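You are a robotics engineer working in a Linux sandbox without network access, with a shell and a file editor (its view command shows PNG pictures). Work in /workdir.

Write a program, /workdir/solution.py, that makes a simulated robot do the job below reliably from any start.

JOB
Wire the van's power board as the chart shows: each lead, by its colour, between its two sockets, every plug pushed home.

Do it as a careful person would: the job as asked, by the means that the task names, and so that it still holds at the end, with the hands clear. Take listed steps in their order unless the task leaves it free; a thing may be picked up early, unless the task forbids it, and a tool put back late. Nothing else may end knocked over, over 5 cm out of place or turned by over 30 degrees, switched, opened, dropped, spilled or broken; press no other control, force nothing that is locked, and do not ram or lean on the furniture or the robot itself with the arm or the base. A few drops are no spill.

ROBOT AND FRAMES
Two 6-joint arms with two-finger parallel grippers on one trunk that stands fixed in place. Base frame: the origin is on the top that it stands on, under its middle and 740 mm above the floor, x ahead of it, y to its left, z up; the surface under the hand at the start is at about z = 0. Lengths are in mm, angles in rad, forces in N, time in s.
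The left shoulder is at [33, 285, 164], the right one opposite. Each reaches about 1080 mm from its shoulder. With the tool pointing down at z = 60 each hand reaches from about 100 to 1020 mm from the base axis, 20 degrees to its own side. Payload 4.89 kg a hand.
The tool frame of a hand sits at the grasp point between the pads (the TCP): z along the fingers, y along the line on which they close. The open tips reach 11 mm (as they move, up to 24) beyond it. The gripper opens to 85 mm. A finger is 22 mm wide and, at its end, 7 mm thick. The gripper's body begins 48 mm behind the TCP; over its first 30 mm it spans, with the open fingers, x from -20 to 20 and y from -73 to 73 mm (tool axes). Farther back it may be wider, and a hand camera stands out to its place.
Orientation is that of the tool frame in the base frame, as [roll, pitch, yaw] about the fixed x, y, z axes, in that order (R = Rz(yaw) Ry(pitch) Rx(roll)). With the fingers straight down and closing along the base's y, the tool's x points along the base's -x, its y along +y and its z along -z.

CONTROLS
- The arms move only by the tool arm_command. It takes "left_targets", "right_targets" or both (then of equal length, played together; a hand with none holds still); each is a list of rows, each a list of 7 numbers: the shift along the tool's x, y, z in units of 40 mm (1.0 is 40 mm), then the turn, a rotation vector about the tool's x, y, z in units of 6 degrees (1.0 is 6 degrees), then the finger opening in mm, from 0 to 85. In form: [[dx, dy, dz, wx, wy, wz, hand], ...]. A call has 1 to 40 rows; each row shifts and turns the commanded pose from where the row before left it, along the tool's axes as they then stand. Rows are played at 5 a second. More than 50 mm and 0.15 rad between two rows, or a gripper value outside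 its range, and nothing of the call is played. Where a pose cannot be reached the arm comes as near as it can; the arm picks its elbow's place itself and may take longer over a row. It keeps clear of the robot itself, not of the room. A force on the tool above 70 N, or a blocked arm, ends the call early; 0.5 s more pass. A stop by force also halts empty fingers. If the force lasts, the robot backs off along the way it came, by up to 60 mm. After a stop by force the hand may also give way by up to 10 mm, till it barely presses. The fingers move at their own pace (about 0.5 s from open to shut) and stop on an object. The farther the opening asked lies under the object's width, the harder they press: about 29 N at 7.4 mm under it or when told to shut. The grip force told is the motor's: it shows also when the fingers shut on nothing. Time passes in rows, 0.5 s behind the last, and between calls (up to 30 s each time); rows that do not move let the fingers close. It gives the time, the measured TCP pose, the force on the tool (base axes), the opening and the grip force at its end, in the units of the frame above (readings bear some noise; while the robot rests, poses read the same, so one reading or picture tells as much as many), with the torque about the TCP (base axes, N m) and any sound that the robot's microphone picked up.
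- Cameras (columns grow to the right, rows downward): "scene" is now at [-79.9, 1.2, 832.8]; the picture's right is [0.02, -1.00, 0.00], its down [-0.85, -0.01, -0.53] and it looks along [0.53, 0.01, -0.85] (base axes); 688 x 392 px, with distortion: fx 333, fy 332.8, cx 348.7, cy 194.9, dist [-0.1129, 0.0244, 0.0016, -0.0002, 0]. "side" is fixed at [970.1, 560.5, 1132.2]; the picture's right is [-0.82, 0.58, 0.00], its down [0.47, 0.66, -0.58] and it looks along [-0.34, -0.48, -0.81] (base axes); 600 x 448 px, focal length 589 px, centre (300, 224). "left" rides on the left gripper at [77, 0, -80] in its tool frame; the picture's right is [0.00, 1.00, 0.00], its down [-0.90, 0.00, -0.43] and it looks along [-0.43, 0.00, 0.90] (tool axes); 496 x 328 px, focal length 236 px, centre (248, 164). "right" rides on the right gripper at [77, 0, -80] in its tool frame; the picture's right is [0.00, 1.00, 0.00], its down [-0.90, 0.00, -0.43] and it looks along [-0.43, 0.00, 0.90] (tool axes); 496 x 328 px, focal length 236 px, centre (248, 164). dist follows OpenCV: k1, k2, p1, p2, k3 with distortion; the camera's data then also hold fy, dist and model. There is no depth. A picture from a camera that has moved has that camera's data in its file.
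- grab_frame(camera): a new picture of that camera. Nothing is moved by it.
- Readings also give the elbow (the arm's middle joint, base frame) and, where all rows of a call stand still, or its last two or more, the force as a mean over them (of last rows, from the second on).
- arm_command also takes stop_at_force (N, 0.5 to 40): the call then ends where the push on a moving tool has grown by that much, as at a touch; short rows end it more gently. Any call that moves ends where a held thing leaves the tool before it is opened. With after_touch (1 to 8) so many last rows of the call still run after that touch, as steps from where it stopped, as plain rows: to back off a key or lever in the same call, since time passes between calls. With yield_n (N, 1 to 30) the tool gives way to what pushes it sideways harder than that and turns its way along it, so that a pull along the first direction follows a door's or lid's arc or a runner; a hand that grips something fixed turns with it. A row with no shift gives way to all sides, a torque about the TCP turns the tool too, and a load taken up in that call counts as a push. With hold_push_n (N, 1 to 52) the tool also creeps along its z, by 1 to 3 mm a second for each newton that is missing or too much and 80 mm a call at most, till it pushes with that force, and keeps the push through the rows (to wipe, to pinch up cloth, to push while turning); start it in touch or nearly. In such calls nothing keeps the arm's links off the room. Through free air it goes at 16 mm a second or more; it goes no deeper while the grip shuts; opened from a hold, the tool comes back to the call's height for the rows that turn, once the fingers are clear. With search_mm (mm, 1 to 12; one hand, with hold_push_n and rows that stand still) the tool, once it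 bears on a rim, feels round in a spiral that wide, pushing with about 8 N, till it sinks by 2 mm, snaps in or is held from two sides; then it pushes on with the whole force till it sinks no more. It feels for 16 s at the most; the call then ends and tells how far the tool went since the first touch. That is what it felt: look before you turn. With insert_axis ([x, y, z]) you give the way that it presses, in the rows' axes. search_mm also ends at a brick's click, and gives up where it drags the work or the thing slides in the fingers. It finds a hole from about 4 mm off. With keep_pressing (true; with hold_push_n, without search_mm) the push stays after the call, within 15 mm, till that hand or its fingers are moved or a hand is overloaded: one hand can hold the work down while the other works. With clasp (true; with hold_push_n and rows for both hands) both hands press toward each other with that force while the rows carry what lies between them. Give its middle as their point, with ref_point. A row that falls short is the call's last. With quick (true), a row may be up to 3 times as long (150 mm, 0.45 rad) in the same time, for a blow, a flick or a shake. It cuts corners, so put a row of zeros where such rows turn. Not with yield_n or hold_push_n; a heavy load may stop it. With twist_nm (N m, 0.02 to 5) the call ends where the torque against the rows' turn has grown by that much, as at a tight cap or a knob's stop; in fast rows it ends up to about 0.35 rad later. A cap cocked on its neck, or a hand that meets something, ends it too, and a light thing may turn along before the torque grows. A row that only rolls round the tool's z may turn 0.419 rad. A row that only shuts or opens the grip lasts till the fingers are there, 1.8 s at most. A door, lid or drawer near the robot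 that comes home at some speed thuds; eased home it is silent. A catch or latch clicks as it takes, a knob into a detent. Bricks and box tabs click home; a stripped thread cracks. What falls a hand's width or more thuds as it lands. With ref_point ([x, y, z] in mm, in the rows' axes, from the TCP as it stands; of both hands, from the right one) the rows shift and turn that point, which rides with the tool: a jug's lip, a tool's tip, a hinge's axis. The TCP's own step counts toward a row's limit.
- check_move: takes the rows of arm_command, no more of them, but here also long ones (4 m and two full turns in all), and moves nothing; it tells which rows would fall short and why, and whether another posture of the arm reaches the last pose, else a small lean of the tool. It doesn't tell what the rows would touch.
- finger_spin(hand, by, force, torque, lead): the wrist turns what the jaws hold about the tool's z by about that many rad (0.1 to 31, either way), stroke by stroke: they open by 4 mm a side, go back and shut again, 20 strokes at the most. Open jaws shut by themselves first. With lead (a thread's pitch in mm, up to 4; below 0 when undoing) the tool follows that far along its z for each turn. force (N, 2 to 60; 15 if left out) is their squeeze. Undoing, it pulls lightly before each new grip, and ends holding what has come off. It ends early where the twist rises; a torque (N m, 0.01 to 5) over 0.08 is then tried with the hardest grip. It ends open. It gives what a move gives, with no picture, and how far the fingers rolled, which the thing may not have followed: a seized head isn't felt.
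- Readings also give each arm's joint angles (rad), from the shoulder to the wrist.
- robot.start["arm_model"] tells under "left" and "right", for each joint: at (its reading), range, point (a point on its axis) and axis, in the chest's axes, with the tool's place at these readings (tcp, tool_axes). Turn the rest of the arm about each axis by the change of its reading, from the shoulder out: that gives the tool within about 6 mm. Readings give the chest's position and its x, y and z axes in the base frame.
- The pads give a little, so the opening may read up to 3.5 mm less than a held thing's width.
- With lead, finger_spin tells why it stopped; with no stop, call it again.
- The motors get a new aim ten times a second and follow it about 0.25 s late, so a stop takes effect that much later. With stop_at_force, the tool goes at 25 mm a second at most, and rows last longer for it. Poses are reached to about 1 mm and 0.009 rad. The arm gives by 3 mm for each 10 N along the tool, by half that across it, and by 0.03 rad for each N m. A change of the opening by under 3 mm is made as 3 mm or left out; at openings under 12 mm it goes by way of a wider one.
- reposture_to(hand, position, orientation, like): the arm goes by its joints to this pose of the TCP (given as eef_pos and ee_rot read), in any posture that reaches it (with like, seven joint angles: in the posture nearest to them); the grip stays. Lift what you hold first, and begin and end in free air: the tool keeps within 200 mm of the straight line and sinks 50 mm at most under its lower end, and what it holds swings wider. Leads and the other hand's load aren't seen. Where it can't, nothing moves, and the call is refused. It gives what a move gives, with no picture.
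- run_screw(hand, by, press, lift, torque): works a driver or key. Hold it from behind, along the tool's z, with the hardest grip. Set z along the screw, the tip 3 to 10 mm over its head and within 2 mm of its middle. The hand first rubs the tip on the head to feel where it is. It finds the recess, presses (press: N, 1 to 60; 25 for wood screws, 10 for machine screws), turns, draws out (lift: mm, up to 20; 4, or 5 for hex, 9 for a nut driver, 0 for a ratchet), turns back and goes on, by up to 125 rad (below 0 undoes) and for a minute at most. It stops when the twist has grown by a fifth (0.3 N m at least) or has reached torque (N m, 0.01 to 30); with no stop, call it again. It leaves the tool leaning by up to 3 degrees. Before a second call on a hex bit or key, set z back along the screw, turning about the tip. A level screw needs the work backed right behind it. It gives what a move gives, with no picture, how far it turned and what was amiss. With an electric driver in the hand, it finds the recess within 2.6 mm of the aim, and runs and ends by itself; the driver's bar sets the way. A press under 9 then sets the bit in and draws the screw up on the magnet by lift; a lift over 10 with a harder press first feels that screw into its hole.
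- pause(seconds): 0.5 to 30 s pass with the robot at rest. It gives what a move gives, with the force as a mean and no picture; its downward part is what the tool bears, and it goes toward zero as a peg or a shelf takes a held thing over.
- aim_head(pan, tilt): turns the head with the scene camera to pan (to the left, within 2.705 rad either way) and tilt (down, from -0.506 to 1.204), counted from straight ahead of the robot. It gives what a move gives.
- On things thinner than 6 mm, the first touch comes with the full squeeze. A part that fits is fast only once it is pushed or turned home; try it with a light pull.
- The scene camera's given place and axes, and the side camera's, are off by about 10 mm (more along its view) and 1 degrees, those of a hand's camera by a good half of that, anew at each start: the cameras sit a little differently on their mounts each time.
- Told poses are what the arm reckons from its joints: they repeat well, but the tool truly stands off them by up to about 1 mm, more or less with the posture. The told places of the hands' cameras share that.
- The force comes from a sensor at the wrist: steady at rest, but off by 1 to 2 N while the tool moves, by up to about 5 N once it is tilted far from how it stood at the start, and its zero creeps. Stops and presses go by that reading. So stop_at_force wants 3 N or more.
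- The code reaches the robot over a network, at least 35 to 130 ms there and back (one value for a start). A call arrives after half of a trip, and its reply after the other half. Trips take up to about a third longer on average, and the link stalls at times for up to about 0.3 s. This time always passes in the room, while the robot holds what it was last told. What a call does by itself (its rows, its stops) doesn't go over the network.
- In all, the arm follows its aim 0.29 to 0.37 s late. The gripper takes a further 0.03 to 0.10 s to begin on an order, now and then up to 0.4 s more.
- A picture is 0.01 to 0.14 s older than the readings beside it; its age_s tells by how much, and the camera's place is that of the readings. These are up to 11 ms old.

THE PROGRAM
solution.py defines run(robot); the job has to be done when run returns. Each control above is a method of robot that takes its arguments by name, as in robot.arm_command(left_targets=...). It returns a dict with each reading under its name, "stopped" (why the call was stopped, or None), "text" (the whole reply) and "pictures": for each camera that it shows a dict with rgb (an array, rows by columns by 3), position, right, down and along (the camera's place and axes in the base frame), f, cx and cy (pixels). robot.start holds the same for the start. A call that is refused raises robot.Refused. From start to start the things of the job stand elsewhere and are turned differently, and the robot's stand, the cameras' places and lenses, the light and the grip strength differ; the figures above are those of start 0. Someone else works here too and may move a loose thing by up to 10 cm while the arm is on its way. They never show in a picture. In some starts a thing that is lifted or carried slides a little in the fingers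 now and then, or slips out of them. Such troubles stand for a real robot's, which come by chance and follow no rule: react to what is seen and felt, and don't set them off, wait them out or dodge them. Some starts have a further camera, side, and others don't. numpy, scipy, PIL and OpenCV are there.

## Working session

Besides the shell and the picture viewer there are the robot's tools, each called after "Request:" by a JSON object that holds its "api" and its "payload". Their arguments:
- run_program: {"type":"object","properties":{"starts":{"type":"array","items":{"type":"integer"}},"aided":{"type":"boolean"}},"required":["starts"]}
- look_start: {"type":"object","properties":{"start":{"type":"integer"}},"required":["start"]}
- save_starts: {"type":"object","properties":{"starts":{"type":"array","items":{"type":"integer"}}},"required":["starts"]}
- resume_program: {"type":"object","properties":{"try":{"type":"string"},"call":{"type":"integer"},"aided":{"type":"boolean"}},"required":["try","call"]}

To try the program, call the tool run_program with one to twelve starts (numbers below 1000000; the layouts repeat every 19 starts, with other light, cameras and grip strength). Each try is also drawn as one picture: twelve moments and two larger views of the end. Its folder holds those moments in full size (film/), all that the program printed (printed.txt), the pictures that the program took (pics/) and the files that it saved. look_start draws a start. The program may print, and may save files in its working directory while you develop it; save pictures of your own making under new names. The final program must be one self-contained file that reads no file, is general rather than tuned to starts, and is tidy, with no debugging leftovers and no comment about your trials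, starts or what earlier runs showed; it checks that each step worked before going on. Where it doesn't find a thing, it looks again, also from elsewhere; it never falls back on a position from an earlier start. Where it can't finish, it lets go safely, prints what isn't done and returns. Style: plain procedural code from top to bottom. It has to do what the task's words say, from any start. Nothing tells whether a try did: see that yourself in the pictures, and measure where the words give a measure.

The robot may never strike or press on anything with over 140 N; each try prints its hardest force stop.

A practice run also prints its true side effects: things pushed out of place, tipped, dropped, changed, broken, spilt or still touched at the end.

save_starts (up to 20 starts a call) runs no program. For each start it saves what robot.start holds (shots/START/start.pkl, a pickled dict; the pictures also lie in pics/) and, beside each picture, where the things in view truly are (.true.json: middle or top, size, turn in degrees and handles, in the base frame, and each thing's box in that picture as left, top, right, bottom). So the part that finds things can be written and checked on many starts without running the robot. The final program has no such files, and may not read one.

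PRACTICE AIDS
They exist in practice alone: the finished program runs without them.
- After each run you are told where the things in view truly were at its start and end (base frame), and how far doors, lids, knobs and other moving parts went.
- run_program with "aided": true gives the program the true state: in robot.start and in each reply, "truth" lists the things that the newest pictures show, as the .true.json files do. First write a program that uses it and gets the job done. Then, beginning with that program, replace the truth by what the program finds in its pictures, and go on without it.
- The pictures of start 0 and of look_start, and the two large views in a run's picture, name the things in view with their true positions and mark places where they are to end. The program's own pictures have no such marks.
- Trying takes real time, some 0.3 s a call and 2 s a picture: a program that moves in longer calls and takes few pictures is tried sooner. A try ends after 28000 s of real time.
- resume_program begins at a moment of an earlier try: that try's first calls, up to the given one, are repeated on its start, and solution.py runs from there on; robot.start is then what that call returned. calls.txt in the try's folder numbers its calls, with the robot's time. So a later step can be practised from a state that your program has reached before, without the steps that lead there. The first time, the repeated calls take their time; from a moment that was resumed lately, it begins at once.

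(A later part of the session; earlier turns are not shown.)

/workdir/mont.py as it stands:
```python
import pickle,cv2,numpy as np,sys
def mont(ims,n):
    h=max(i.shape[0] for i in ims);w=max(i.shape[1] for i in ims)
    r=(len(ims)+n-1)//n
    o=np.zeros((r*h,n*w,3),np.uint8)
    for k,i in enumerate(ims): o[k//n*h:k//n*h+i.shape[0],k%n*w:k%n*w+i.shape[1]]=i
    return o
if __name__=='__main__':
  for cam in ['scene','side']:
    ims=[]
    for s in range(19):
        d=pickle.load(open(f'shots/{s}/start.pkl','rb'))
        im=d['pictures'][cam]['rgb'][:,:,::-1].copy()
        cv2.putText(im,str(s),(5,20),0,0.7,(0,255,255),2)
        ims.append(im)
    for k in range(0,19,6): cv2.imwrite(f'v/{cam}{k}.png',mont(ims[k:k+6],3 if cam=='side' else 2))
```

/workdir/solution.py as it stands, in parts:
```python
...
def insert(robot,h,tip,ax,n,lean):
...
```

Request:
{"api": "run_program", "payload": {"starts": [0], "aided": true}}

```text
start 0: the program ran to its end; ended at 63 s after 51 calls; force stops 0; side effects: pw chart is still touched; picture: runs/004_start0/film.png
truly, at the start (base frame, mm): red lead middle [526.0, 311.0, 3.0]; red plug middle [566.0, 210.0, 7.0], turned 9.0 degrees; red plug middle [522.0, 202.0, 7.0], turned -169.0 degrees; yellow lead middle [375.0, 296.0, 3.0]; yellow plug middle [393.0, 188.0, 7.0], turned 178.0 degrees; yellow plug middle [349.0, 190.0, 7.0], turned -3.0 degrees; orange lead middle [605.0, -420.0, 3.0]; orange plug middle [609.0, -311.0, 7.0], turned -170.0 degrees; orange plug middle [566.0, -319.0, 7.0], turned 9.0 degrees; white lead middle [637.0, 325.0, 3.0]; white plug middle [663.0, 219.0, 7.0], turned 1.0 degrees; white plug middle [619.0, 218.0, 7.0], turned -176.0 degrees; green lead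 middle [355.0, -380.0, 3.0]; green plug middle [342.0, -272.0, 7.0], turned 18.0 degrees; green plug middle [300.0, -286.0, 7.0], turned -160.0 degrees; blue lead middle [454.0, -422.0, 3.0]
truly, at the end (base frame, mm): red lead middle [434.0, 39.0, 80.0]; red plug middle [537.0, 145.0, 12.0], turned -91.0 degrees; red plug middle [429.0, -76.0, 57.0], turned 134.0 degrees; yellow lead middle [375.0, 296.0, 3.0]; yellow plug middle [393.0, 188.0, 7.0], turned 178.0 degrees; yellow plug middle [349.0, 190.0, 7.0], turned -3.0 degrees; orange lead middle [605.0, -420.0, 3.0]; orange plug middle [609.0, -311.0, 7.0], turned -170.0 degrees; orange plug middle [566.0, -319.0, 7.0], turned 9.0 degrees; white lead middle [377.0, 130.0, 58.0]; white plug middle [502.0, 128.0, 9.0], turned -110.0 degrees; white plug middle [377.0, 44.0, 55.0], turned 108.0 degrees; green lead middle [355.0, -380.0, 3.0]; green plug middle [342.0, -272.0, 7.0], turned 18.0 degrees; green plug middle [300.0, -286.0, 7.0], turned -160.0 degrees; blue lead middle [454.0, -422.0, 3.0]
439.4 -86.5 143.6] err [0.6 2.5 0.5] 1.51 F [-0.5, 0.1, -1.0] w 14.0 28.7 q [0.721, 0.688, 0.0, 1.112, 1.279, 1.595, 3.06] None t 50.5 real 7.5 []
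left to [439.4 -86.5  87.6] err [ 0.7  2.9 56.5] 1.51 F [-0.3, 0.1, -1.3] w 14.0 28.9 q [0.719, 0.686, 0.0, 1.114, 1.281, 1.595, 3.06] None t 51.6 real 1.7 []
left to [439.4 -86.5  73.6] err [ 1.5  1.2 11.7] 1.72 F [-0.8, 0.3, -0.9] w 14.0 29.1 q [0.719, 0.738, 0.0, 1.18, 1.391, 1.59, 3.056] None t 54.8 real 5.3 []
time: 59.6
left_eef_pos: [441.1, -86.8, 68.4]
left_ee_rot: [3.11, 0.623, -0.808]
left_ft_force: [-1.3, -0.1, 0.9]
left_mean force: [-0.98, -1.07, 12.03]
left_wrist_torque: [-0.01, -0.22, -0.01]
left_gripper_width: 14.0
left_gripper_force: 29.1
left_joint angles: [0.721, 0.822, 0.0, 1.087, 1.286, 1.59, 3.07]
left_elbow: [289.0, 208.9, 453.9]
left hand out of reach, approached as far as the arm can: row 5 (row 5: joint 6 at its end (1 is at the shoulder); short by 0.0 mm and 0.0 rad)
right_eef_pos: [612.3, -172.3, 142.2]
right_ee_rot: [3.129, -1.421, 2.363]
right_ft_force: [-0.7, 1.7, 0.0]
right_mean force: [-1.01, 1.99, -0.08]
right_wrist_torque: [-0.15, -0.04, 0.16]
right_gripper_width: 85.0
right_gripper_force: 0.1
right_joint angles: [-0.079, 0.897, 0.0, 1.075, 0.597, 0.869, 0.126]
right_elbow: [392.2, -438.9, 429.1]
left joints allow a turn about the tool's z of: [6.109, 0.0]
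the left tool went since the first touch: [0.4, -1.4, -12.2]
chest position: [-0.1, -0.2, 164.0]
chest axes: [[1.0, 0.0, 0.0], [0.0, 1.0, 0.0], [0.0, 0.0, 1.0]]
head pan, tilt: [0.016, 1.009]
heard: snap
stopped in row 5 (left hand): it sank and bears again, or is held from two sides; the commanded pose is now the measured one 8.381380081176758
sunk [  1.67337954  -0.27235961 -15.23090086]
left to [441.1 -86.8  68.4] err [0. 0. 0.] 0.0 F [-0.8, 0.0, -0.3] w 27.7 0.0 q [0.721, 0.822, 0.0, 1.089, 1.286, 1.59, 3.07] None t 60.9 real 1.2 []
left to [ 492.2 -134.8  165.8] err [1.2 0.7 2. ] 0.95 F [-1.1, -0.2, -0.8] w 27.7 0.0 q [0.721, 1.009, 0.0, 0.48, 0.871, 1.585, 3.056] None t 63.0 real 1.5 []
[{'name': 'red lead', 'centre': [434.0, 39.0, 80.0], 'corners': [[430.0, -75.0, 79.0], [430.0, -75.0, 79.0], [523.0, 131.0, 21.0], [523.0, 131.0, 21.0]], 'top_z': 114.0}, {'name': 'red plug', 'centre': [537.0, 145.0, 12.0], 'size': [14.0, 14.0, 48.0], 'yaw': -91.0, 'tilt': 66, 'foot_top_z': [-7.0, 30.0]}, {'name': 'red plug', 'centre': [429.0, -76.0, 57.0], 'size': [14.0, 14.0, 48.0], 'yaw': 134.0, 'tilt': 1, 'foot_top_z': [33.0, 81.0]}]
```

```bash
cd /workdir; grep -E "^(left|right) to|heard|stopped|sunk|went since|name|mean force" runs/004_start0/printed.txt | cut -c1-330; cat > show.py <<'E'
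import pickle,cv2,sys
from mont import mont
S=pickle.load(open(sys.argv[1]+'/shots.pkl','rb'))
idx=eval(sys.argv[2]) if len(sys.argv)>2 else range(len(S))
ims=[]
for i in idx:
    s=S[i];im=cv2.resize(s['pic']['rgb'][:,:,::-1],(496,328),interpolation=cv2.INTER_AREA)
    cv2.putText(im,f"{i} {s['cam']} {s['tag']}",(4,14),0,.5,(0,255,255),1);ims.append(im)
cv2.imwrite('v/a.png',mont(ims,int(sys.argv[3]) if len(sys.argv)>3 else 4))
E
python3 show.py runs/004_start0 "[0,2,3,4,6,7,8,9,11,12,18,20,22,24,25,26]"
```

```text
right to [ 611.9 -171.9  142.2] err [0.6 0.3 0.4] 0.27 F [-0.3, 2.0, -0.9] w 85.0 0.0 q [-0.077, 0.897, 0.0, 1.072, 0.595, 0.871, 0.127] None t 3.4 real 2.2 []
left to [617.8 235.2  82. ] err [-0.4 -0.1  0.2] 0.11 F [1.0, -1.7, -0.2] w 31.6 0.1 q [-0.293, 0.459, 0.0, 2.009, 2.101, 0.564, 1.143] None t 7.0 real 2.9 []
left to [617.8 235.2  30. ] err [ 0.4 -0.2 -0.4] 0.15 F [1.4, -1.0, 0.3] w 31.6 0.0 q [-0.293, 0.572, 0.0, 2.023, 2.229, 0.564, 1.141] None t 8.2 real 0.9 []
left to [617.8 235.2  22. ] err [ 0.5 -0.1  0.3] 0.17 F [1.6, -0.9, 0.2] w 31.6 0.0 q [-0.293, 0.588, 0.0, 2.025, 2.25, 0.565, 1.145] None t 9.2 real 0.9 []
left to [617.8 235.2  22. ] err [-0.6 -0.   0.2] 0.42 F [1.5, -1.2, 0.4] w 14.0 29.0 q [-0.293, 0.586, 0.0, 2.023, 2.239, 0.567, 1.145] None t 10.8 real 1.5 []
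left to [617.2 235.2 122.2] err [-0.1  0.3 -0.6] 0.08 F [1.5, -1.1, -0.9] w 14.0 28.5 q [-0.293, 0.382, 0.0, 1.981, 1.991, 0.567, 1.147] None t 12.6 real 2.7 []
left to [375.6  28.9 141.3] err [-0.1 -0.6 -0.3] 0.32 F [0.5, 0.3, -1.0] w 14.0 28.5 q [0.796, 0.349, 0.0, 1.686, 1.637, 1.932, 2.438] None t 16.7 real 6.9 []
left to [375.6  28.9  85.3] err [ 0.1 -0.7 -0.4] 0.33 F [-0.1, 0.7, -0.3] w 14.0 29.0 q [0.794, 0.412, 0.0, 1.759, 1.784, 1.93, 2.44] None t 18.1 real 2.3 []
left to [375.6  28.9  71.3] err [1.  0.7 6.2] 0.37 F [0.9, -0.6, -5.6] w 14.0 29.1 q [0.789, 0.421, 0.0, 1.766, 1.799, 1.925, 2.431] stopped in row 1 (left hand): the force on the tool changed by as much as was asked; the commanded pose now lies on the row's line, as far along as the tool got t 19.6 real 2.4 []
left_mean force: [0.97, 0.71, 8.39]
right_mean force: [-0.26, 2.3, -0.4]
the left tool went since the first touch: [0.3, -1.3, -8.6]
heard: snap
stopped in row 5 (left hand): it sank and bears again, or is held from two sides; the commanded pose is now the measured one 24.264552116394043
sunk [  1.18248907  -0.86806532 -12.88366332]
left to [376.8  28.   68.4] err [-0.1  0.  -0.1] 0.0 F [0.4, 0.9, 0.0] w 28.1 0.1 q [0.827, 0.508, 0.0, 1.681, 1.663, 2.005, 2.503] None t 34.8 real 1.4 []
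left to [376.5 -46.1 162.8] err [  0.3  27.1 -34.4] 0.0 F [0.3, 1.1, -1.2] w 28.1 0.0 q [0.876, 0.522, 0.0, 1.475, 1.454, 1.979, 2.548] None t 36.5 real 1.1 []
[{'name': 'white lead', 'centre': [377.0, 130.0, 58.0], 'corners': [[323.0, 164.0, 66.0], [377.0, 44.0, 77.0], [481.0, 133.0, 11.0], [343.0, 176.0, 40.0]], 'top_z': 104.0}, {'name': 'white plug', 'centre': [502.0, 128.0, 9.0], 'size': [14.0, 14.0, 48.0], 'yaw': -110.0, 'tilt': 83, 'foot_top_z': [-4.0, 22.0]}, {'name': 'white plu
left to [518.7 219.   82. ] err [-0.2  0.3  0.2] 0.1 F [1.5, -1.3, 0.0] w 32.0 0.1 q [-0.337, 0.274, 0.0, 2.375, 2.402, 0.543, 1.285] None t 40.3 real 2.3 []
left to [518.7 219.   30. ] err [ 0.1 -1.  -0.6] 0.15 F [1.1, -1.1, 0.2] w 32.0 0.0 q [-0.333, 0.442, 0.0, 2.393, 2.592, 0.543, 1.29] None t 41.5 real 0.8 []
left to [518.7 219.   22. ] err [-0.1  0.2  0.1] 0.6 F [2.2, -0.9, 0.2] w 32.0 0.2 q [-0.339, 0.468, 0.0, 2.4, 2.627, 0.536, 1.293] None t 42.5 real 0.9 []
left to [518.7 219.   22. ] err [-0.1  0.3  0.2] 0.3 F [1.9, -1.3, 1.5] w 14.0 28.9 q [-0.337, 0.463, 0.0, 2.393, 2.606, 0.543, 1.281] None t 44.0 real 1.7 []
left to [518.6 219.3 122.2] err [-0.1 -0.9 -0.4] 0.13 F [2.7, -0.4, -0.7] w 14.0 28.8 q [-0.335, 0.161, 0.0, 2.346, 2.26, 0.545, 1.285] None t 46.0 real 3.0 []
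left to [439.4 -86.5 143.6] err [0.6 2.5 0.5] 1.51 F [-0.5, 0.1, -1.0] w 14.0 28.7 q [0.721, 0.688, 0.0, 1.112, 1.279, 1.595, 3.06] None t 50.5 real 7.5 []
left to [439.4 -86.5  87.6] err [ 0.7  2.9 56.5] 1.51 F [-0.3, 0.1, -1.3] w 14.0 28.9 q [0.719, 0.686, 0.0, 1.114, 1.281, 1.595, 3.06] None t 51.6 real 1.7 []
left to [439.4 -86.5  73.6] err [ 1.5  1.2 11.7] 1.72 F [-0.8, 0.3, -0.9] w 14.0 29.1 q [0.719, 0.738, 0.0, 1.18, 1.391, 1.59, 3.056] None t 54.8 real 5.3 []
left_mean force: [-0.98, -1.07, 12.03]
right_mean force: [-1.01, 1.99, -0.08]
the left tool went since the first touch: [0.4, -1.4, -12.2]
heard: snap
stopped in row 5 (left hand): it sank and bears again, or is held from two sides; the commanded pose is now the measured one 8.381380081176758
sunk [  1.67337954  -0.27235961 -15.23090086]
left to [441.1 -86.8  68.4] err [0. 0. 0.] 0.0 F [-0.8, 0.0, -0.3] w 27.7 0.0 q [0.721, 0.822, 0.0, 1.089, 1.286, 1.59, 3.07] None t 60.9 real 1.2 []
left to [ 492.2 -134.8  165.8] err [1.2 0.7 2. ] 0.95 F [-1.1, -0.2, -0.8] w 27.7 0.0 q [0.721, 1.009, 0.0, 0.48, 0.871, 1.585, 3.056] None t 63.0 real 1.5 []
[{'name': 'red lead', 'centre': [434.0, 39.0, 80.0], 'corners': [[430.0, -75.0, 79.0], [430.0, -75.0, 79.0], [523.0, 131.0, 21.0], [523.0, 131.0, 21.0]], 'top_z': 114.0}, {'name': 'red plug', 'centre': [537.0, 145.0, 12.0], 'size': [14.0, 14.0, 48.0], 'yaw': -91.0, 'tilt': 66, 'foot_top_z': [-7.0, 30.0]}, {'name': 'red plug', 'c
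```

View /workdir/v/a.png

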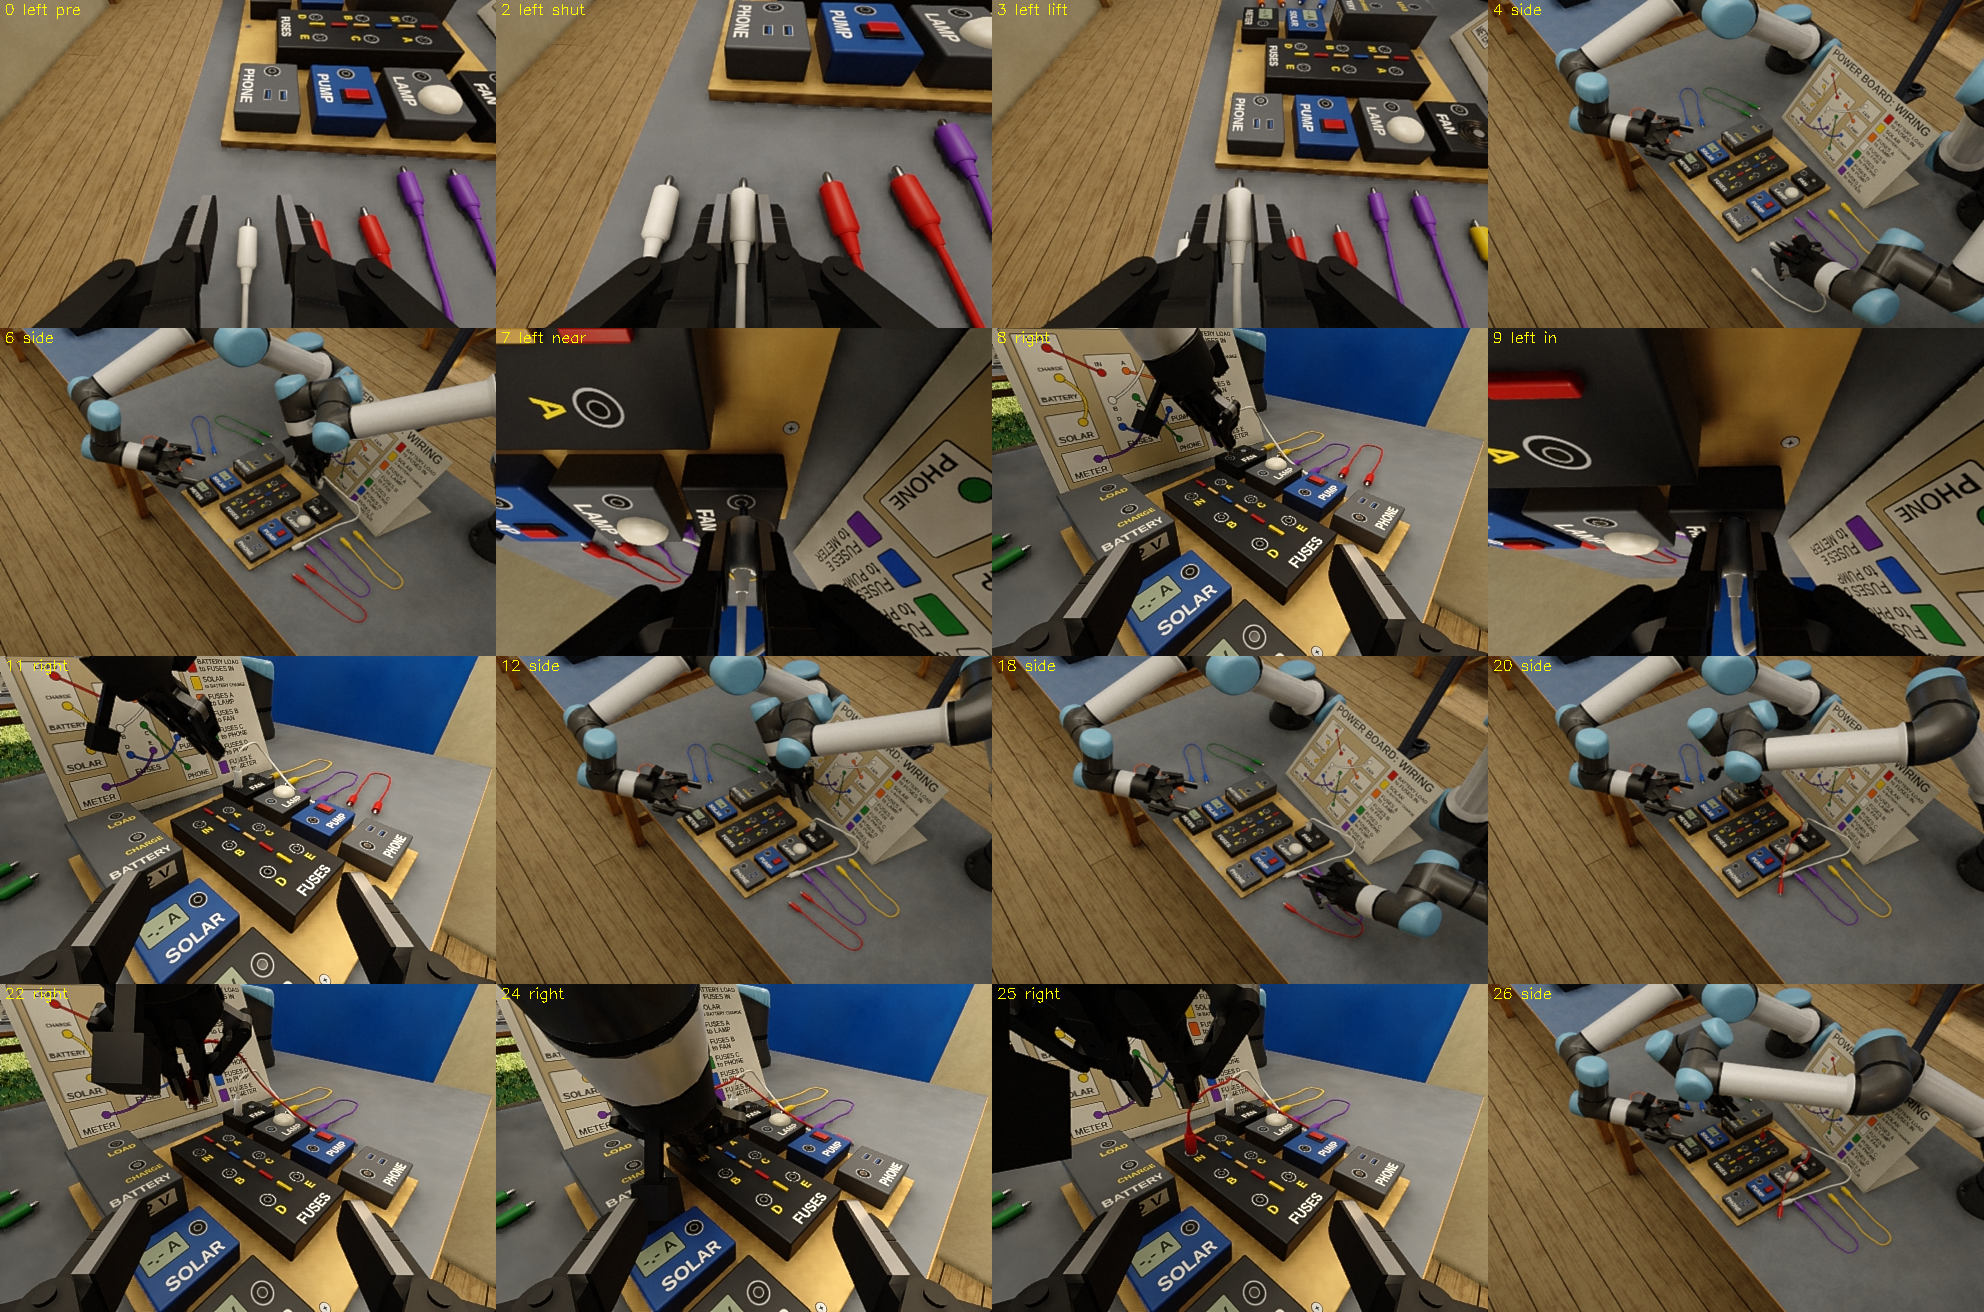

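```bash
cd /workdir
mkdir -p parts; cat > parts/10_base.py <<'E'
"""Wire the power board as its chart shows.

One hand lifts a lead by a plug, the other takes the plug that then hangs
free, and each pushes its plug into its socket.  Lengths in mm, angles in rad.
"""
import itertools
from types import SimpleNamespace

import cv2
import numpy as np
from scipy import ndimage
from scipy.optimize import least_squares, linear_sum_assignment
from scipy.spatial.transform import Rotation

HANDS = ("left", "right")
OTHER = {"left": "right", "right": "left"}
SIDE = {"left": 1, "right": -1}
UP = np.array([0.0, 0.0, 1.0])
DEG = np.pi / 180

# The board, from the middle of its fuse box: sockets, and blocks as
# x from, x to, y from, y to, top.
SOCKETS = {
    "LOAD": (-114, -106, 66), "CHARGE": (-56, -106, 66),
    "SOLAR": (36, -97, 40), "METER": (116, -97, 40),
    "IN": (-60, -26, 42), "A": (-60, 26, 42), "B": (0, -26, 42),
    "C": (0, 26, 42), "D": (60, -26, 42), "E": (60, 26, 42),
    "FAN": (-112, 94, 40), "LAMP": (-36, 94, 40),
    "PUMP": (40, 94, 40), "PHONE": (116, 94, 40),
}
BLOCKS = [(-146, 166, -166, 166, 12), (-140, -6, -154, -78, 66), (12, 150, -156, -76, 40),
          (-98, 110, -48, 48, 46), (-138, 150, 74, 156, 46), (-58, -22, 112, 148, 58)]
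RING_RADII = (3.75, 8.25)

# A plug, along its axis from the middle of its body; the pin points forward.
PLUG_RADIUS, BODY_HALF, PIN_TIP, SLEEVE_END = 7.0, 14.5, 23.5, -24.5

# The chart's sheet and its slope.
CHART_WIDTH, CHART_HEIGHT, CHART_SLOPE = 420.0, 297.0, 60 * DEG

# A hand's pose is (x, y, z, yaw, tilt): the place of the shut finger tips, the
# bearing of the camera's side of the hand, and how far the fingers point that
# way from straight down.  The fingers always close along a level line.
TIPS = np.array([0.0, 0.0, 24.0])
LENS = np.array([77.0, 0.0, -80.0])
LENS_TILT = 25.4 * DEG
PICK_TILT = 60 * DEG
PLUG_TILT = PICK_TILT - 90 * DEG
HAND_BALLS = np.array([  # x, y, z in the tool frame, and radius
    (0, 0, -5, 16), (0, 30, -35, 18), (0, -30, -35, 18), (0, 45, -62, 22), (0, -45, -62, 22),
    (0, 0, -65, 24), (0, 0, -120, 42), (0, 0, -160, 44), (0, 0, -200, 44), (0, 0, -245, 50),
    (-44, 12, -97, 16), (-44, -12, -97, 16), (80, 10, -97, 20), (80, -10, -97, 20)], float)


class Trouble(Exception):
    """A step did not work."""


# ---------------------------------------------------------------- geometry

def unit(v):
    return np.asarray(v, float) / np.linalg.norm(v, axis=-1, keepdims=True)


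def level(bearing):
    return np.array([np.cos(bearing), np.sin(bearing), 0.0])


def bearing_of(v):
    return np.arctan2(v[1], v[0])


def wrap(angle):
    return (angle + np.pi) % (2 * np.pi) - np.pi


def turned(yaw):
    return Rotation.from_rotvec(yaw * UP).as_matrix()


def tool_axes(yaw, tilt):
    x = np.cos(tilt) * level(yaw) + np.sin(tilt) * UP
    z = np.sin(tilt) * level(yaw) - np.cos(tilt) * UP
    return np.column_stack([x, level(yaw - np.pi / 2), z])


def tool_frame(pose):
    axes = tool_axes(pose[3], pose[4])
    return pose[:3] - axes @ TIPS, axes


def pose_with(tool_point, place, yaw, tilt):
    """The pose that brings a point of the tool frame to a place."""
    return np.r_[place + tool_axes(yaw, tilt) @ (TIPS - tool_point), yaw, tilt]


def viewing_pose(target, distance, yaw, tilt):
    """The pose that shows a target in the part of the picture that the fingers leave free."""
    sight = tool_axes(yaw, tilt - LENS_TILT + 10 * DEG)[:, 2]
    return pose_with(LENS, target - distance * sight, yaw, tilt)


def shifted(pose, shift):
    return pose + np.r_[shift, 0, 0]


def on_board(job, points):
    return job.board[:3] + np.asarray(points, float) @ turned(job.board[3]).T


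def chart_axes(chart):
    """Right, up the slope and out of the sheet, for a chart at (x, y, yaw) of its foot."""
    slope = np.sin(CHART_SLOPE) * UP - np.cos(CHART_SLOPE) * level(chart[2])
    right = level(chart[2] + np.pi / 2)
    return np.column_stack([right, slope, np.cross(right, slope)])


# ---------------------------------------------------------------- reach and clearance

def arm_posture(job, hand, pose):
    """The six joint angles for a pose and balls that fill the arm, or None out of reach."""
    upper, fore, offset, wrist_link, tool_length = 425.0, 392.0, 134.0, 100.0, 242.0
    side, base = SIDE[hand], job.base[hand]
    tcp, axes = tool_frame(pose)
    wrist = tcp - tool_length * axes[:, 2]
    radius = np.hypot(*(wrist - base)[:2])
    if radius < 2 * offset:
        return None
    pan = bearing_of(wrist - base) + side * np.arcsin(offset / radius)
    ahead, inward = level(pan), level(pan - side * np.pi / 2)
    link = unit(side * np.cross(inward, axes[:, 2]))
    knuckle = wrist - wrist_link * link
    out, high = (knuckle - base) @ ahead, knuckle[2] - base[2]
    cosine = (out ** 2 + high ** 2 - upper ** 2 - fore ** 2) / (2 * upper * fore)
    if abs(cosine) > 0.97:
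        return None
    bend = np.arccos(cosine)
    lift = np.arctan2(out, high) - np.arctan2(fore * np.sin(bend), upper + fore * cosine)
    joints = np.array([-side * pan, lift, bend, lift + bend + np.arctan2(link[2], link @ ahead),
                       np.arccos(inward @ axes[:, 2]),
                       side * np.arctan2(-link @ axes[:, 1], -link @ axes[:, 0])])
    low, top = job.limits[hand].T
    if np.any(joints < low + 0.08) or np.any(joints > top - 0.08) or np.sin(joints[4]) < 0.3:
        return None
    elbow = base + upper * (np.sin(lift) * ahead + np.cos(lift) * UP)
    links = [(base + 138 * inward, elbow + 138 * inward, 22, 45),
             (elbow + 150 * inward, elbow, 4, 64),
             (elbow + 7 * inward, knuckle - 127 * inward, 12, 44),
             (knuckle - 140 * inward, knuckle, 4, 48), (knuckle - 20 * link, wrist, 4, 48)]
    balls = [np.c_[np.linspace(a, b, n), np.full(n, r)] for a, b, n, r in links]
    return joints, np.vstack(balls + [np.c_[tcp + HAND_BALLS[:, :3] @ axes.T, HAND_BALLS[:, 3]]])


def box_distance(points, low, high):
    return np.linalg.norm(points - np.clip(points, low, high), axis=-1)


def board_distance(job, points):
    local = (points - job.board[:3]) @ turned(job.board[3])
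    return np.min([box_distance(local, (x0, y0, -50), (x1, y1, top))
                   for x0, x1, y0, y1, top in BLOCKS], axis=0)


def clearance(job, poses):
    """The room to spare round the arms in these poses; below 0 they come too near something."""
    room, arms = [], []
    for hand, pose in poses.items():
        posture = arm_posture(job, hand, pose)
        if posture is None:
            return -1000.0
        centres, radii = posture[1][:, :3], posture[1][:, 3]
        arms.append((centres, radii))
        local = (centres - np.r_[job.chart[:2], 0]) @ chart_axes(job.chart)
        half = CHART_WIDTH / 2 + job.chart_doubt
        room.append(box_distance(local, (-half, 0, -4), (half, CHART_HEIGHT, 0)) - radii - 12)
        room.append(centres[:, 2] - radii)
        if job.board is not None:
            room.append(board_distance(job, centres) - radii)
        for name in job.plugged:
            foot = on_board(job, SOCKETS[name])
            room.append(box_distance(centres, foot, foot + 30 * UP) - radii - PLUG_RADIUS)
    if len(arms) == 2:
        (a, a_radii), (b, b_radii) = arms
        room.append(np.linalg.norm(a[:, None] - b, axis=2) - a_radii[:, None] - b_radii - 30)
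    return min(r.min() for r in room)


# ---------------------------------------------------------------- moving

def measured_frame(job, hand):
    return (np.array(job.reading[hand + "_eef_pos"], float),
            Rotation.from_euler("xyz", job.reading[hand + "_ee_rot"]).as_matrix())


def unwound(job, hand, pose):
    """The pose with its yaw counted so that the wrist never turns through its end stop."""
    posture = arm_posture(job, hand, pose)
    near = np.pi if posture is None else np.pi + SIDE[hand] * (posture[0][5] - posture[0][0])
    return np.r_[pose[:3], near + wrap(pose[3] - near), pose[4]]


def adopt_measured_pose(job, hand):
    tcp, axes = job.aim[hand] = measured_frame(job, hand)
    yaw = bearing_of(axes[:, 1]) + np.pi / 2
    tilt = np.arctan2(axes[:, 2] @ level(yaw), -axes[2, 2])
    job.pose[hand] = unwound(job, hand, np.r_[tcp + axes @ TIPS, yaw, tilt])


def steps_between(job, start, goals, step, eased=False):
    """Poses of both hands, about a step apart, on the straight way to the goals."""
    start = {h: unwound(job, h, start[h]) for h in HANDS}
    change = {h: unwound(job, h, goals.get(h, start[h])) - start[h] for h in HANDS}
    length = max(max(np.linalg.norm(c[:3]) / step, np.hypot(c[3], c[4]) / 0.13)
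                 for c in change.values())
    count = max(1, int(np.ceil(length * (1.5 if eased else 1))))
    shares = np.arange(1, count + 1) / count
    if eased:
        shares = shares ** 2 * (3 - 2 * shares)
    return [{h: start[h] + s * change[h] for h in HANDS} for s in shares]


def way_is_clear(job, stations):
    here = dict(job.pose)
    least = min(0.0, clearance(job, here) - 2)
    for goals in stations:
        steps = steps_between(job, here, goals, 25)
        if any(clearance(job, poses) < least for poses in reversed(steps)):
            return False
        here = steps[-1]
    return True


def play(job, steps, hands, **options):
    """Send poses to the arms as rows; give the reason if that was stopped."""
    for first in range(0, len(steps), 40):
        rows = {hand + "_targets": [] for hand in hands}
        for poses, hand in itertools.product(steps[first:first + 40], hands):
            (tcp, axes), aim = job.aim[hand], tool_frame(poses[hand])
            turn = Rotation.from_matrix(axes.T @ aim[1]).as_rotvec()
            row = np.r_[(aim[0] - tcp) @ axes / 40, turn / (6 * DEG), job.opening[hand]]
            rows[hand + "_targets"].append(row.tolist())
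            job.aim[hand], job.pose[hand] = aim, poses[hand]
        job.reading = job.robot.arm_command(**rows, **options)
        stopped = job.reading["stopped"]
        short = any(np.linalg.norm(measured_frame(job, h)[0] - job.aim[h][0]) > 15 for h in hands)
        if stopped or short:
            for hand in hands:
                adopt_measured_pose(job, hand)
            return stopped or "the arm fell short"
    return None


def move(job, *stations, step=40, eased=False, **options):
    """Move straight through stations, each a dict of poses by hand."""
    steps = [dict(job.pose)]
    for goals in stations:
        steps += steps_between(job, steps[-1], goals, step, eased)
    hands = [h for h in HANDS if any(h in goals for goals in stations)]
    return play(job, steps[1:], hands, **options)


def find_way(job, goals):
    """Stations of a clear way to the goals, straight or over the top, or None."""
    if clearance(job, {**job.pose, **goals}) < 0:
        return None
    ways = [[goals]]
    for height in (160, 260):
        rise = {h: shifted(job.pose[h], max(0, height - job.pose[h][2]) * UP) for h in goals}
        over = {h: shifted(p, max(0, height - p[2]) * UP) for h, p in goals.items()}
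        upright = [{h: np.r_[p[:4], 0] for h, p in poses.items()} for poses in (rise, over)]
        aside = {h: rest_pose(job, h) for h in goals}
        ways += [[over, goals], [rise, over, goals], [rise, *upright, over, goals],
                 [rise, aside, over, goals]]
    return next((way for way in ways if way_is_clear(job, way)), None)


def travel(job, goals, **options):
    way = find_way(job, goals)
    if way is None:
        raise Trouble("no clear way for the arms")
    stopped = move(job, *way, **options)
    if stopped:
        raise Trouble(stopped)


def set_fingers(job, hand, opening):
    job.opening[hand] = opening
    play(job, [dict(job.pose)], [hand])
    return job.reading[hand + "_gripper_width"]


def rest_pose(job, hand):
    return np.r_[job.base[hand][:2] + (440, -SIDE[hand] * 40), 280, np.pi, 0]


def new_job(robot):
    """Everything that is known about the robot and the work, filled in as it goes on."""
    start = robot.start
    job = SimpleNamespace(
        robot=robot, reading=start, pose={}, aim={}, base={}, limits={},
        opening={h: 85.0 for h in HANDS}, mount={h: np.zeros(6) for h in HANDS},
        board=None, chart=np.array([300.0, 0.0, 0.0]), chart_doubt=100.0, plugged={}, held={})
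    for hand in HANDS:
        model = start["arm_model"][hand]
        job.base[hand] = np.add(model["point"][0], start["chest position"])
        job.limits[hand] = np.delete(np.array(model["range"]), 2, axis=0)
        adopt_measured_pose(job, hand)
    return job


E
cat > t.py <<'E'
exec(open('parts/10_base.py').read())
import pickle,time
job=new_job(SimpleNamespace(start=pickle.load(open('shots/0/start.pkl','rb'))))
for s in pickle.load(open('runs/004_start0/shots.pkl','rb'))[::5]:
    job.reading=s['last']
    for h in HANDS:
        adopt_measured_pose(job,h);a=arm_posture(job,h,job.pose[h])
        print(h,job.pose[h].round(2),None if a is None else a[0].round(3),job.reading[h+'_joint angles'])
for s in range(19):
  job=new_job(SimpleNamespace(start=pickle.load(open(f'shots/{s}/start.pkl','rb'))));print(round(clearance(job,job.pose)),end=' ')
t=time.time()
for h in HANDS:
  sd=SIDE[h]
  print('rest',clearance(job,{h:rest_pose(job,h)}))
  for tg,dist,yaw,tilt in [((210,0,130),400,180+sd*15,55),((210,0,130),380,180+sd*20,60),((490,sd*60,40),380,180,15),((490,0,40),330,180+sd*90,45),((490,-sd*100,40),300,180+sd*90,50),((490,-sd*100,40),280,180-sd*90,-20),((490,-sd*100,40),280,180-sd*45,0),((490,-sd*100,40),280,180,0),((490,-sd*100,40),280,180+sd*45,40)]:
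    p=viewing_pose(np.array(tg),dist,yaw*DEG,tilt*DEG);a=arm_posture(job,h,p)
    print(h,tg,yaw,tilt,p[:3].round(),round(clearance(job,{h:p})),a and a[0].round(2))
print(time.time()-t)
E
python3 t.py
```

```text
left [618.84 214.34  70.24   4.78   1.05] [-0.294  0.459  2.007  2.096  0.564  1.14 ] [-0.293, 0.459, 0.0, 2.009, 2.101, 0.564, 1.143]
right [ 595.79 -154.95  138.72    2.35    1.42] [-0.077  0.898  1.073  0.596  0.869  0.128] [-0.079, 0.897, 0.0, 1.075, 0.599, 0.869, 0.127]
left [375.49  40.41 120.28   4.71  -0.53] [0.796 0.347 1.687 1.639 1.932 2.438] [0.796, 0.349, 0.0, 1.686, 1.637, 1.932, 2.438]
right [ 595.69 -155.05  138.72    2.35    1.42] [-0.077  0.897  1.073  0.596  0.869  0.128] [-0.079, 0.897, 0.0, 1.075, 0.597, 0.869, 0.126]
left [376.87  42.83  49.53   4.7   -0.67] [0.828 0.506 1.684 1.67  2.007 2.506] [0.827, 0.508, 0.0, 1.681, 1.663, 2.005, 2.503]
right [ 595.7  -155.14  138.72    2.35    1.42] [-0.078  0.897  1.074  0.597  0.868  0.128] [-0.079, 0.897, 0.0, 1.075, 0.597, 0.869, 0.126]
left [522.74 198.76  10.22   4.91   1.05] [-0.34   0.469  2.4    2.629  0.535  1.294] [-0.339, 0.468, 0.0, 2.4, 2.627, 0.536, 1.293]
right [ 595.72 -154.92  138.69    2.35    1.42] [-0.078  0.896  1.076  0.599  0.867  0.129] [-0.079, 0.897, 0.0, 1.075, 0.599, 0.869, 0.126]
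left [431.43 -75.7  123.28   5.48  -0.52] None [0.721, 0.688, 0.0, 1.112, 1.279, 1.595, 3.06]
right [ 595.72 -155.22  138.72    2.35    1.42] [-0.078  0.896  1.075  0.598  0.868  0.128] [-0.079, 0.897, 0.0, 1.075, 0.599, 0.869, 0.126]
left [ 483.21 -124.66  148.23    5.48   -0.62] None [0.721, 1.009, 0.0, 0.48, 0.871, 1.585, 3.056]
right [ 595.47 -155.37  138.69    2.35    1.42] [-0.078  0.897  1.074  0.598  0.87   0.129] [-0.079, 0.897, 0.0, 1.075, 0.599, 0.869, 0.126]
15 48 24 7 42 42 45 38 30 -13 21 33 -2 58 15 11 42 38 34 rest 15.128513943966013
left (210, 0, 130) 195 55 [417.  55. 315.] 24 [0.29 0.43 1.16 0.7  1.13 0.34]
left (210, 0, 130) 200 60 [412.  74. 282.] 17 [0.22 0.41 1.3  0.75 1.08 0.31]
left (490, 60, 40) 180 15 [535.  60. 300.] 45 [0.38 0.36 1.16 1.28 1.48 0.37]
left (490, 0, 40) 270 45 [490. 144. 199.] 21 [-0.11 -0.06  2.13  1.97  0.79  1.42]
left (490, -100, 40) 270 50 [490.  40. 161.] 31 [0.1  0.13 2.18 2.42 0.7  1.72]
left (490, -100, 40) 90 -20 [490. -46. 197.] 74 [ 0.48  0.22  1.74  2.13  1.26 -1.07]
left (490, -100, 40) 135 0 [ 492. -102.  206.] 77 [ 0.68  0.44  1.33  1.77  1.57 -0.11]
left (490, -100, 40) 180 0 [ 493. -100.  206.] 76 [0.68 0.43 1.34 1.77 1.57 0.68]
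left (490, -100, 40) 225 40 [567. -23. 165.] 4 [0.28 0.56 1.31 1.49 0.97 0.95]
rest 15.128513943965956
right (210, 0, 130) 165 55 [417. -55. 315.] 24 [0.29 0.43 1.16 0.7  1.13 0.34]
right (210, 0, 130) 160 60 [412. -74. 282.] 17 [0.23 0.41 1.3  0.75 1.08 0.31]
right (490, -60, 40) 180 15 [535. -60. 300.] 45 [0.38 0.36 1.16 1.28 1.48 0.37]
right (490, 0, 40) 90 45 [ 490. -144.  199.] 21 [-0.11 -0.06  2.13  1.97  0.79  1.42]
right (490, 100, 40) 90 50 [490. -40. 161.] 31 [0.1  0.13 2.18 2.43 0.7  1.72]
right (490, 100, 40) 270 -20 [490.  46. 197.] 74 [ 0.48  0.22  1.74  2.13  1.26 -1.07]
right (490, 100, 40) 225 0 [492. 102. 206.] 77 [ 0.68  0.44  1.33  1.77  1.57 -0.11]
right (490, 100, 40) 180 0 [493. 100. 206.] 76 [0.68 0.43 1.34 1.77 1.57 0.68]
right (490, 100, 40) 135 40 [567.  23. 165.] 4 [0.28 0.56 1.31 1.49 0.97 0.95]
0.01328420639038086
```

```bash
cd /workdir; cat > dbg.py <<'E'
import pickle,time
SHOTS=[]
def shot(job,c,tag=''):
    r=job.robot.grab_frame(camera=c)
    SHOTS.append(dict(tag=tag,cam=c,pic=r['pictures'][c],truth=r.get('truth'),last={k:v for k,v in job.reading.items() if k not in('pictures','text')}))
    return r
def dump(): pickle.dump(SHOTS,open('shots.pkl','wb'))
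E
cat parts/10_base.py dbg.py > solution.py; cat >> solution.py <<'E'
def run(robot):
    job=new_job(robot); print('T0',time.time())
    ys={t['name']:t['centre'][1] for t in robot.start['truth']}
    y0=(ys['red plug']+ys['orange plug'])/2
    try:
      for h in HANDS:
        sd=SIDE[h]
        travel(job,{OTHER[h]:rest_pose(job,OTHER[h])})
        for tag,tg,dist,yaw,tilt in [('find',(490,sd*20,40),380,180,15),('chart',(210,0,130),400,180+sd*15,55),('board',(490,y0,40),270,180+sd*90,45),('board',(490,y0,40),270,180-sd*90,-15),('leads',(490,y0+sd*290,0),300,180+sd*90,20)]:
            p=viewing_pose(np.array(tg),dist,yaw*DEG,tilt*DEG)
            try: travel(job,{h:p})
            except Trouble as e: print(h,tag,e); continue
            m=measured_frame(job,h);print(h,tag,(m[0]-job.aim[h][0]).round(1),np.degrees(Rotation.from_matrix(m[1].T@job.aim[h][1]).magnitude()).round(2))
            shot(job,h,tag)
    finally: dump(); print('T1',time.time())
E
```

```text
(no output)
```

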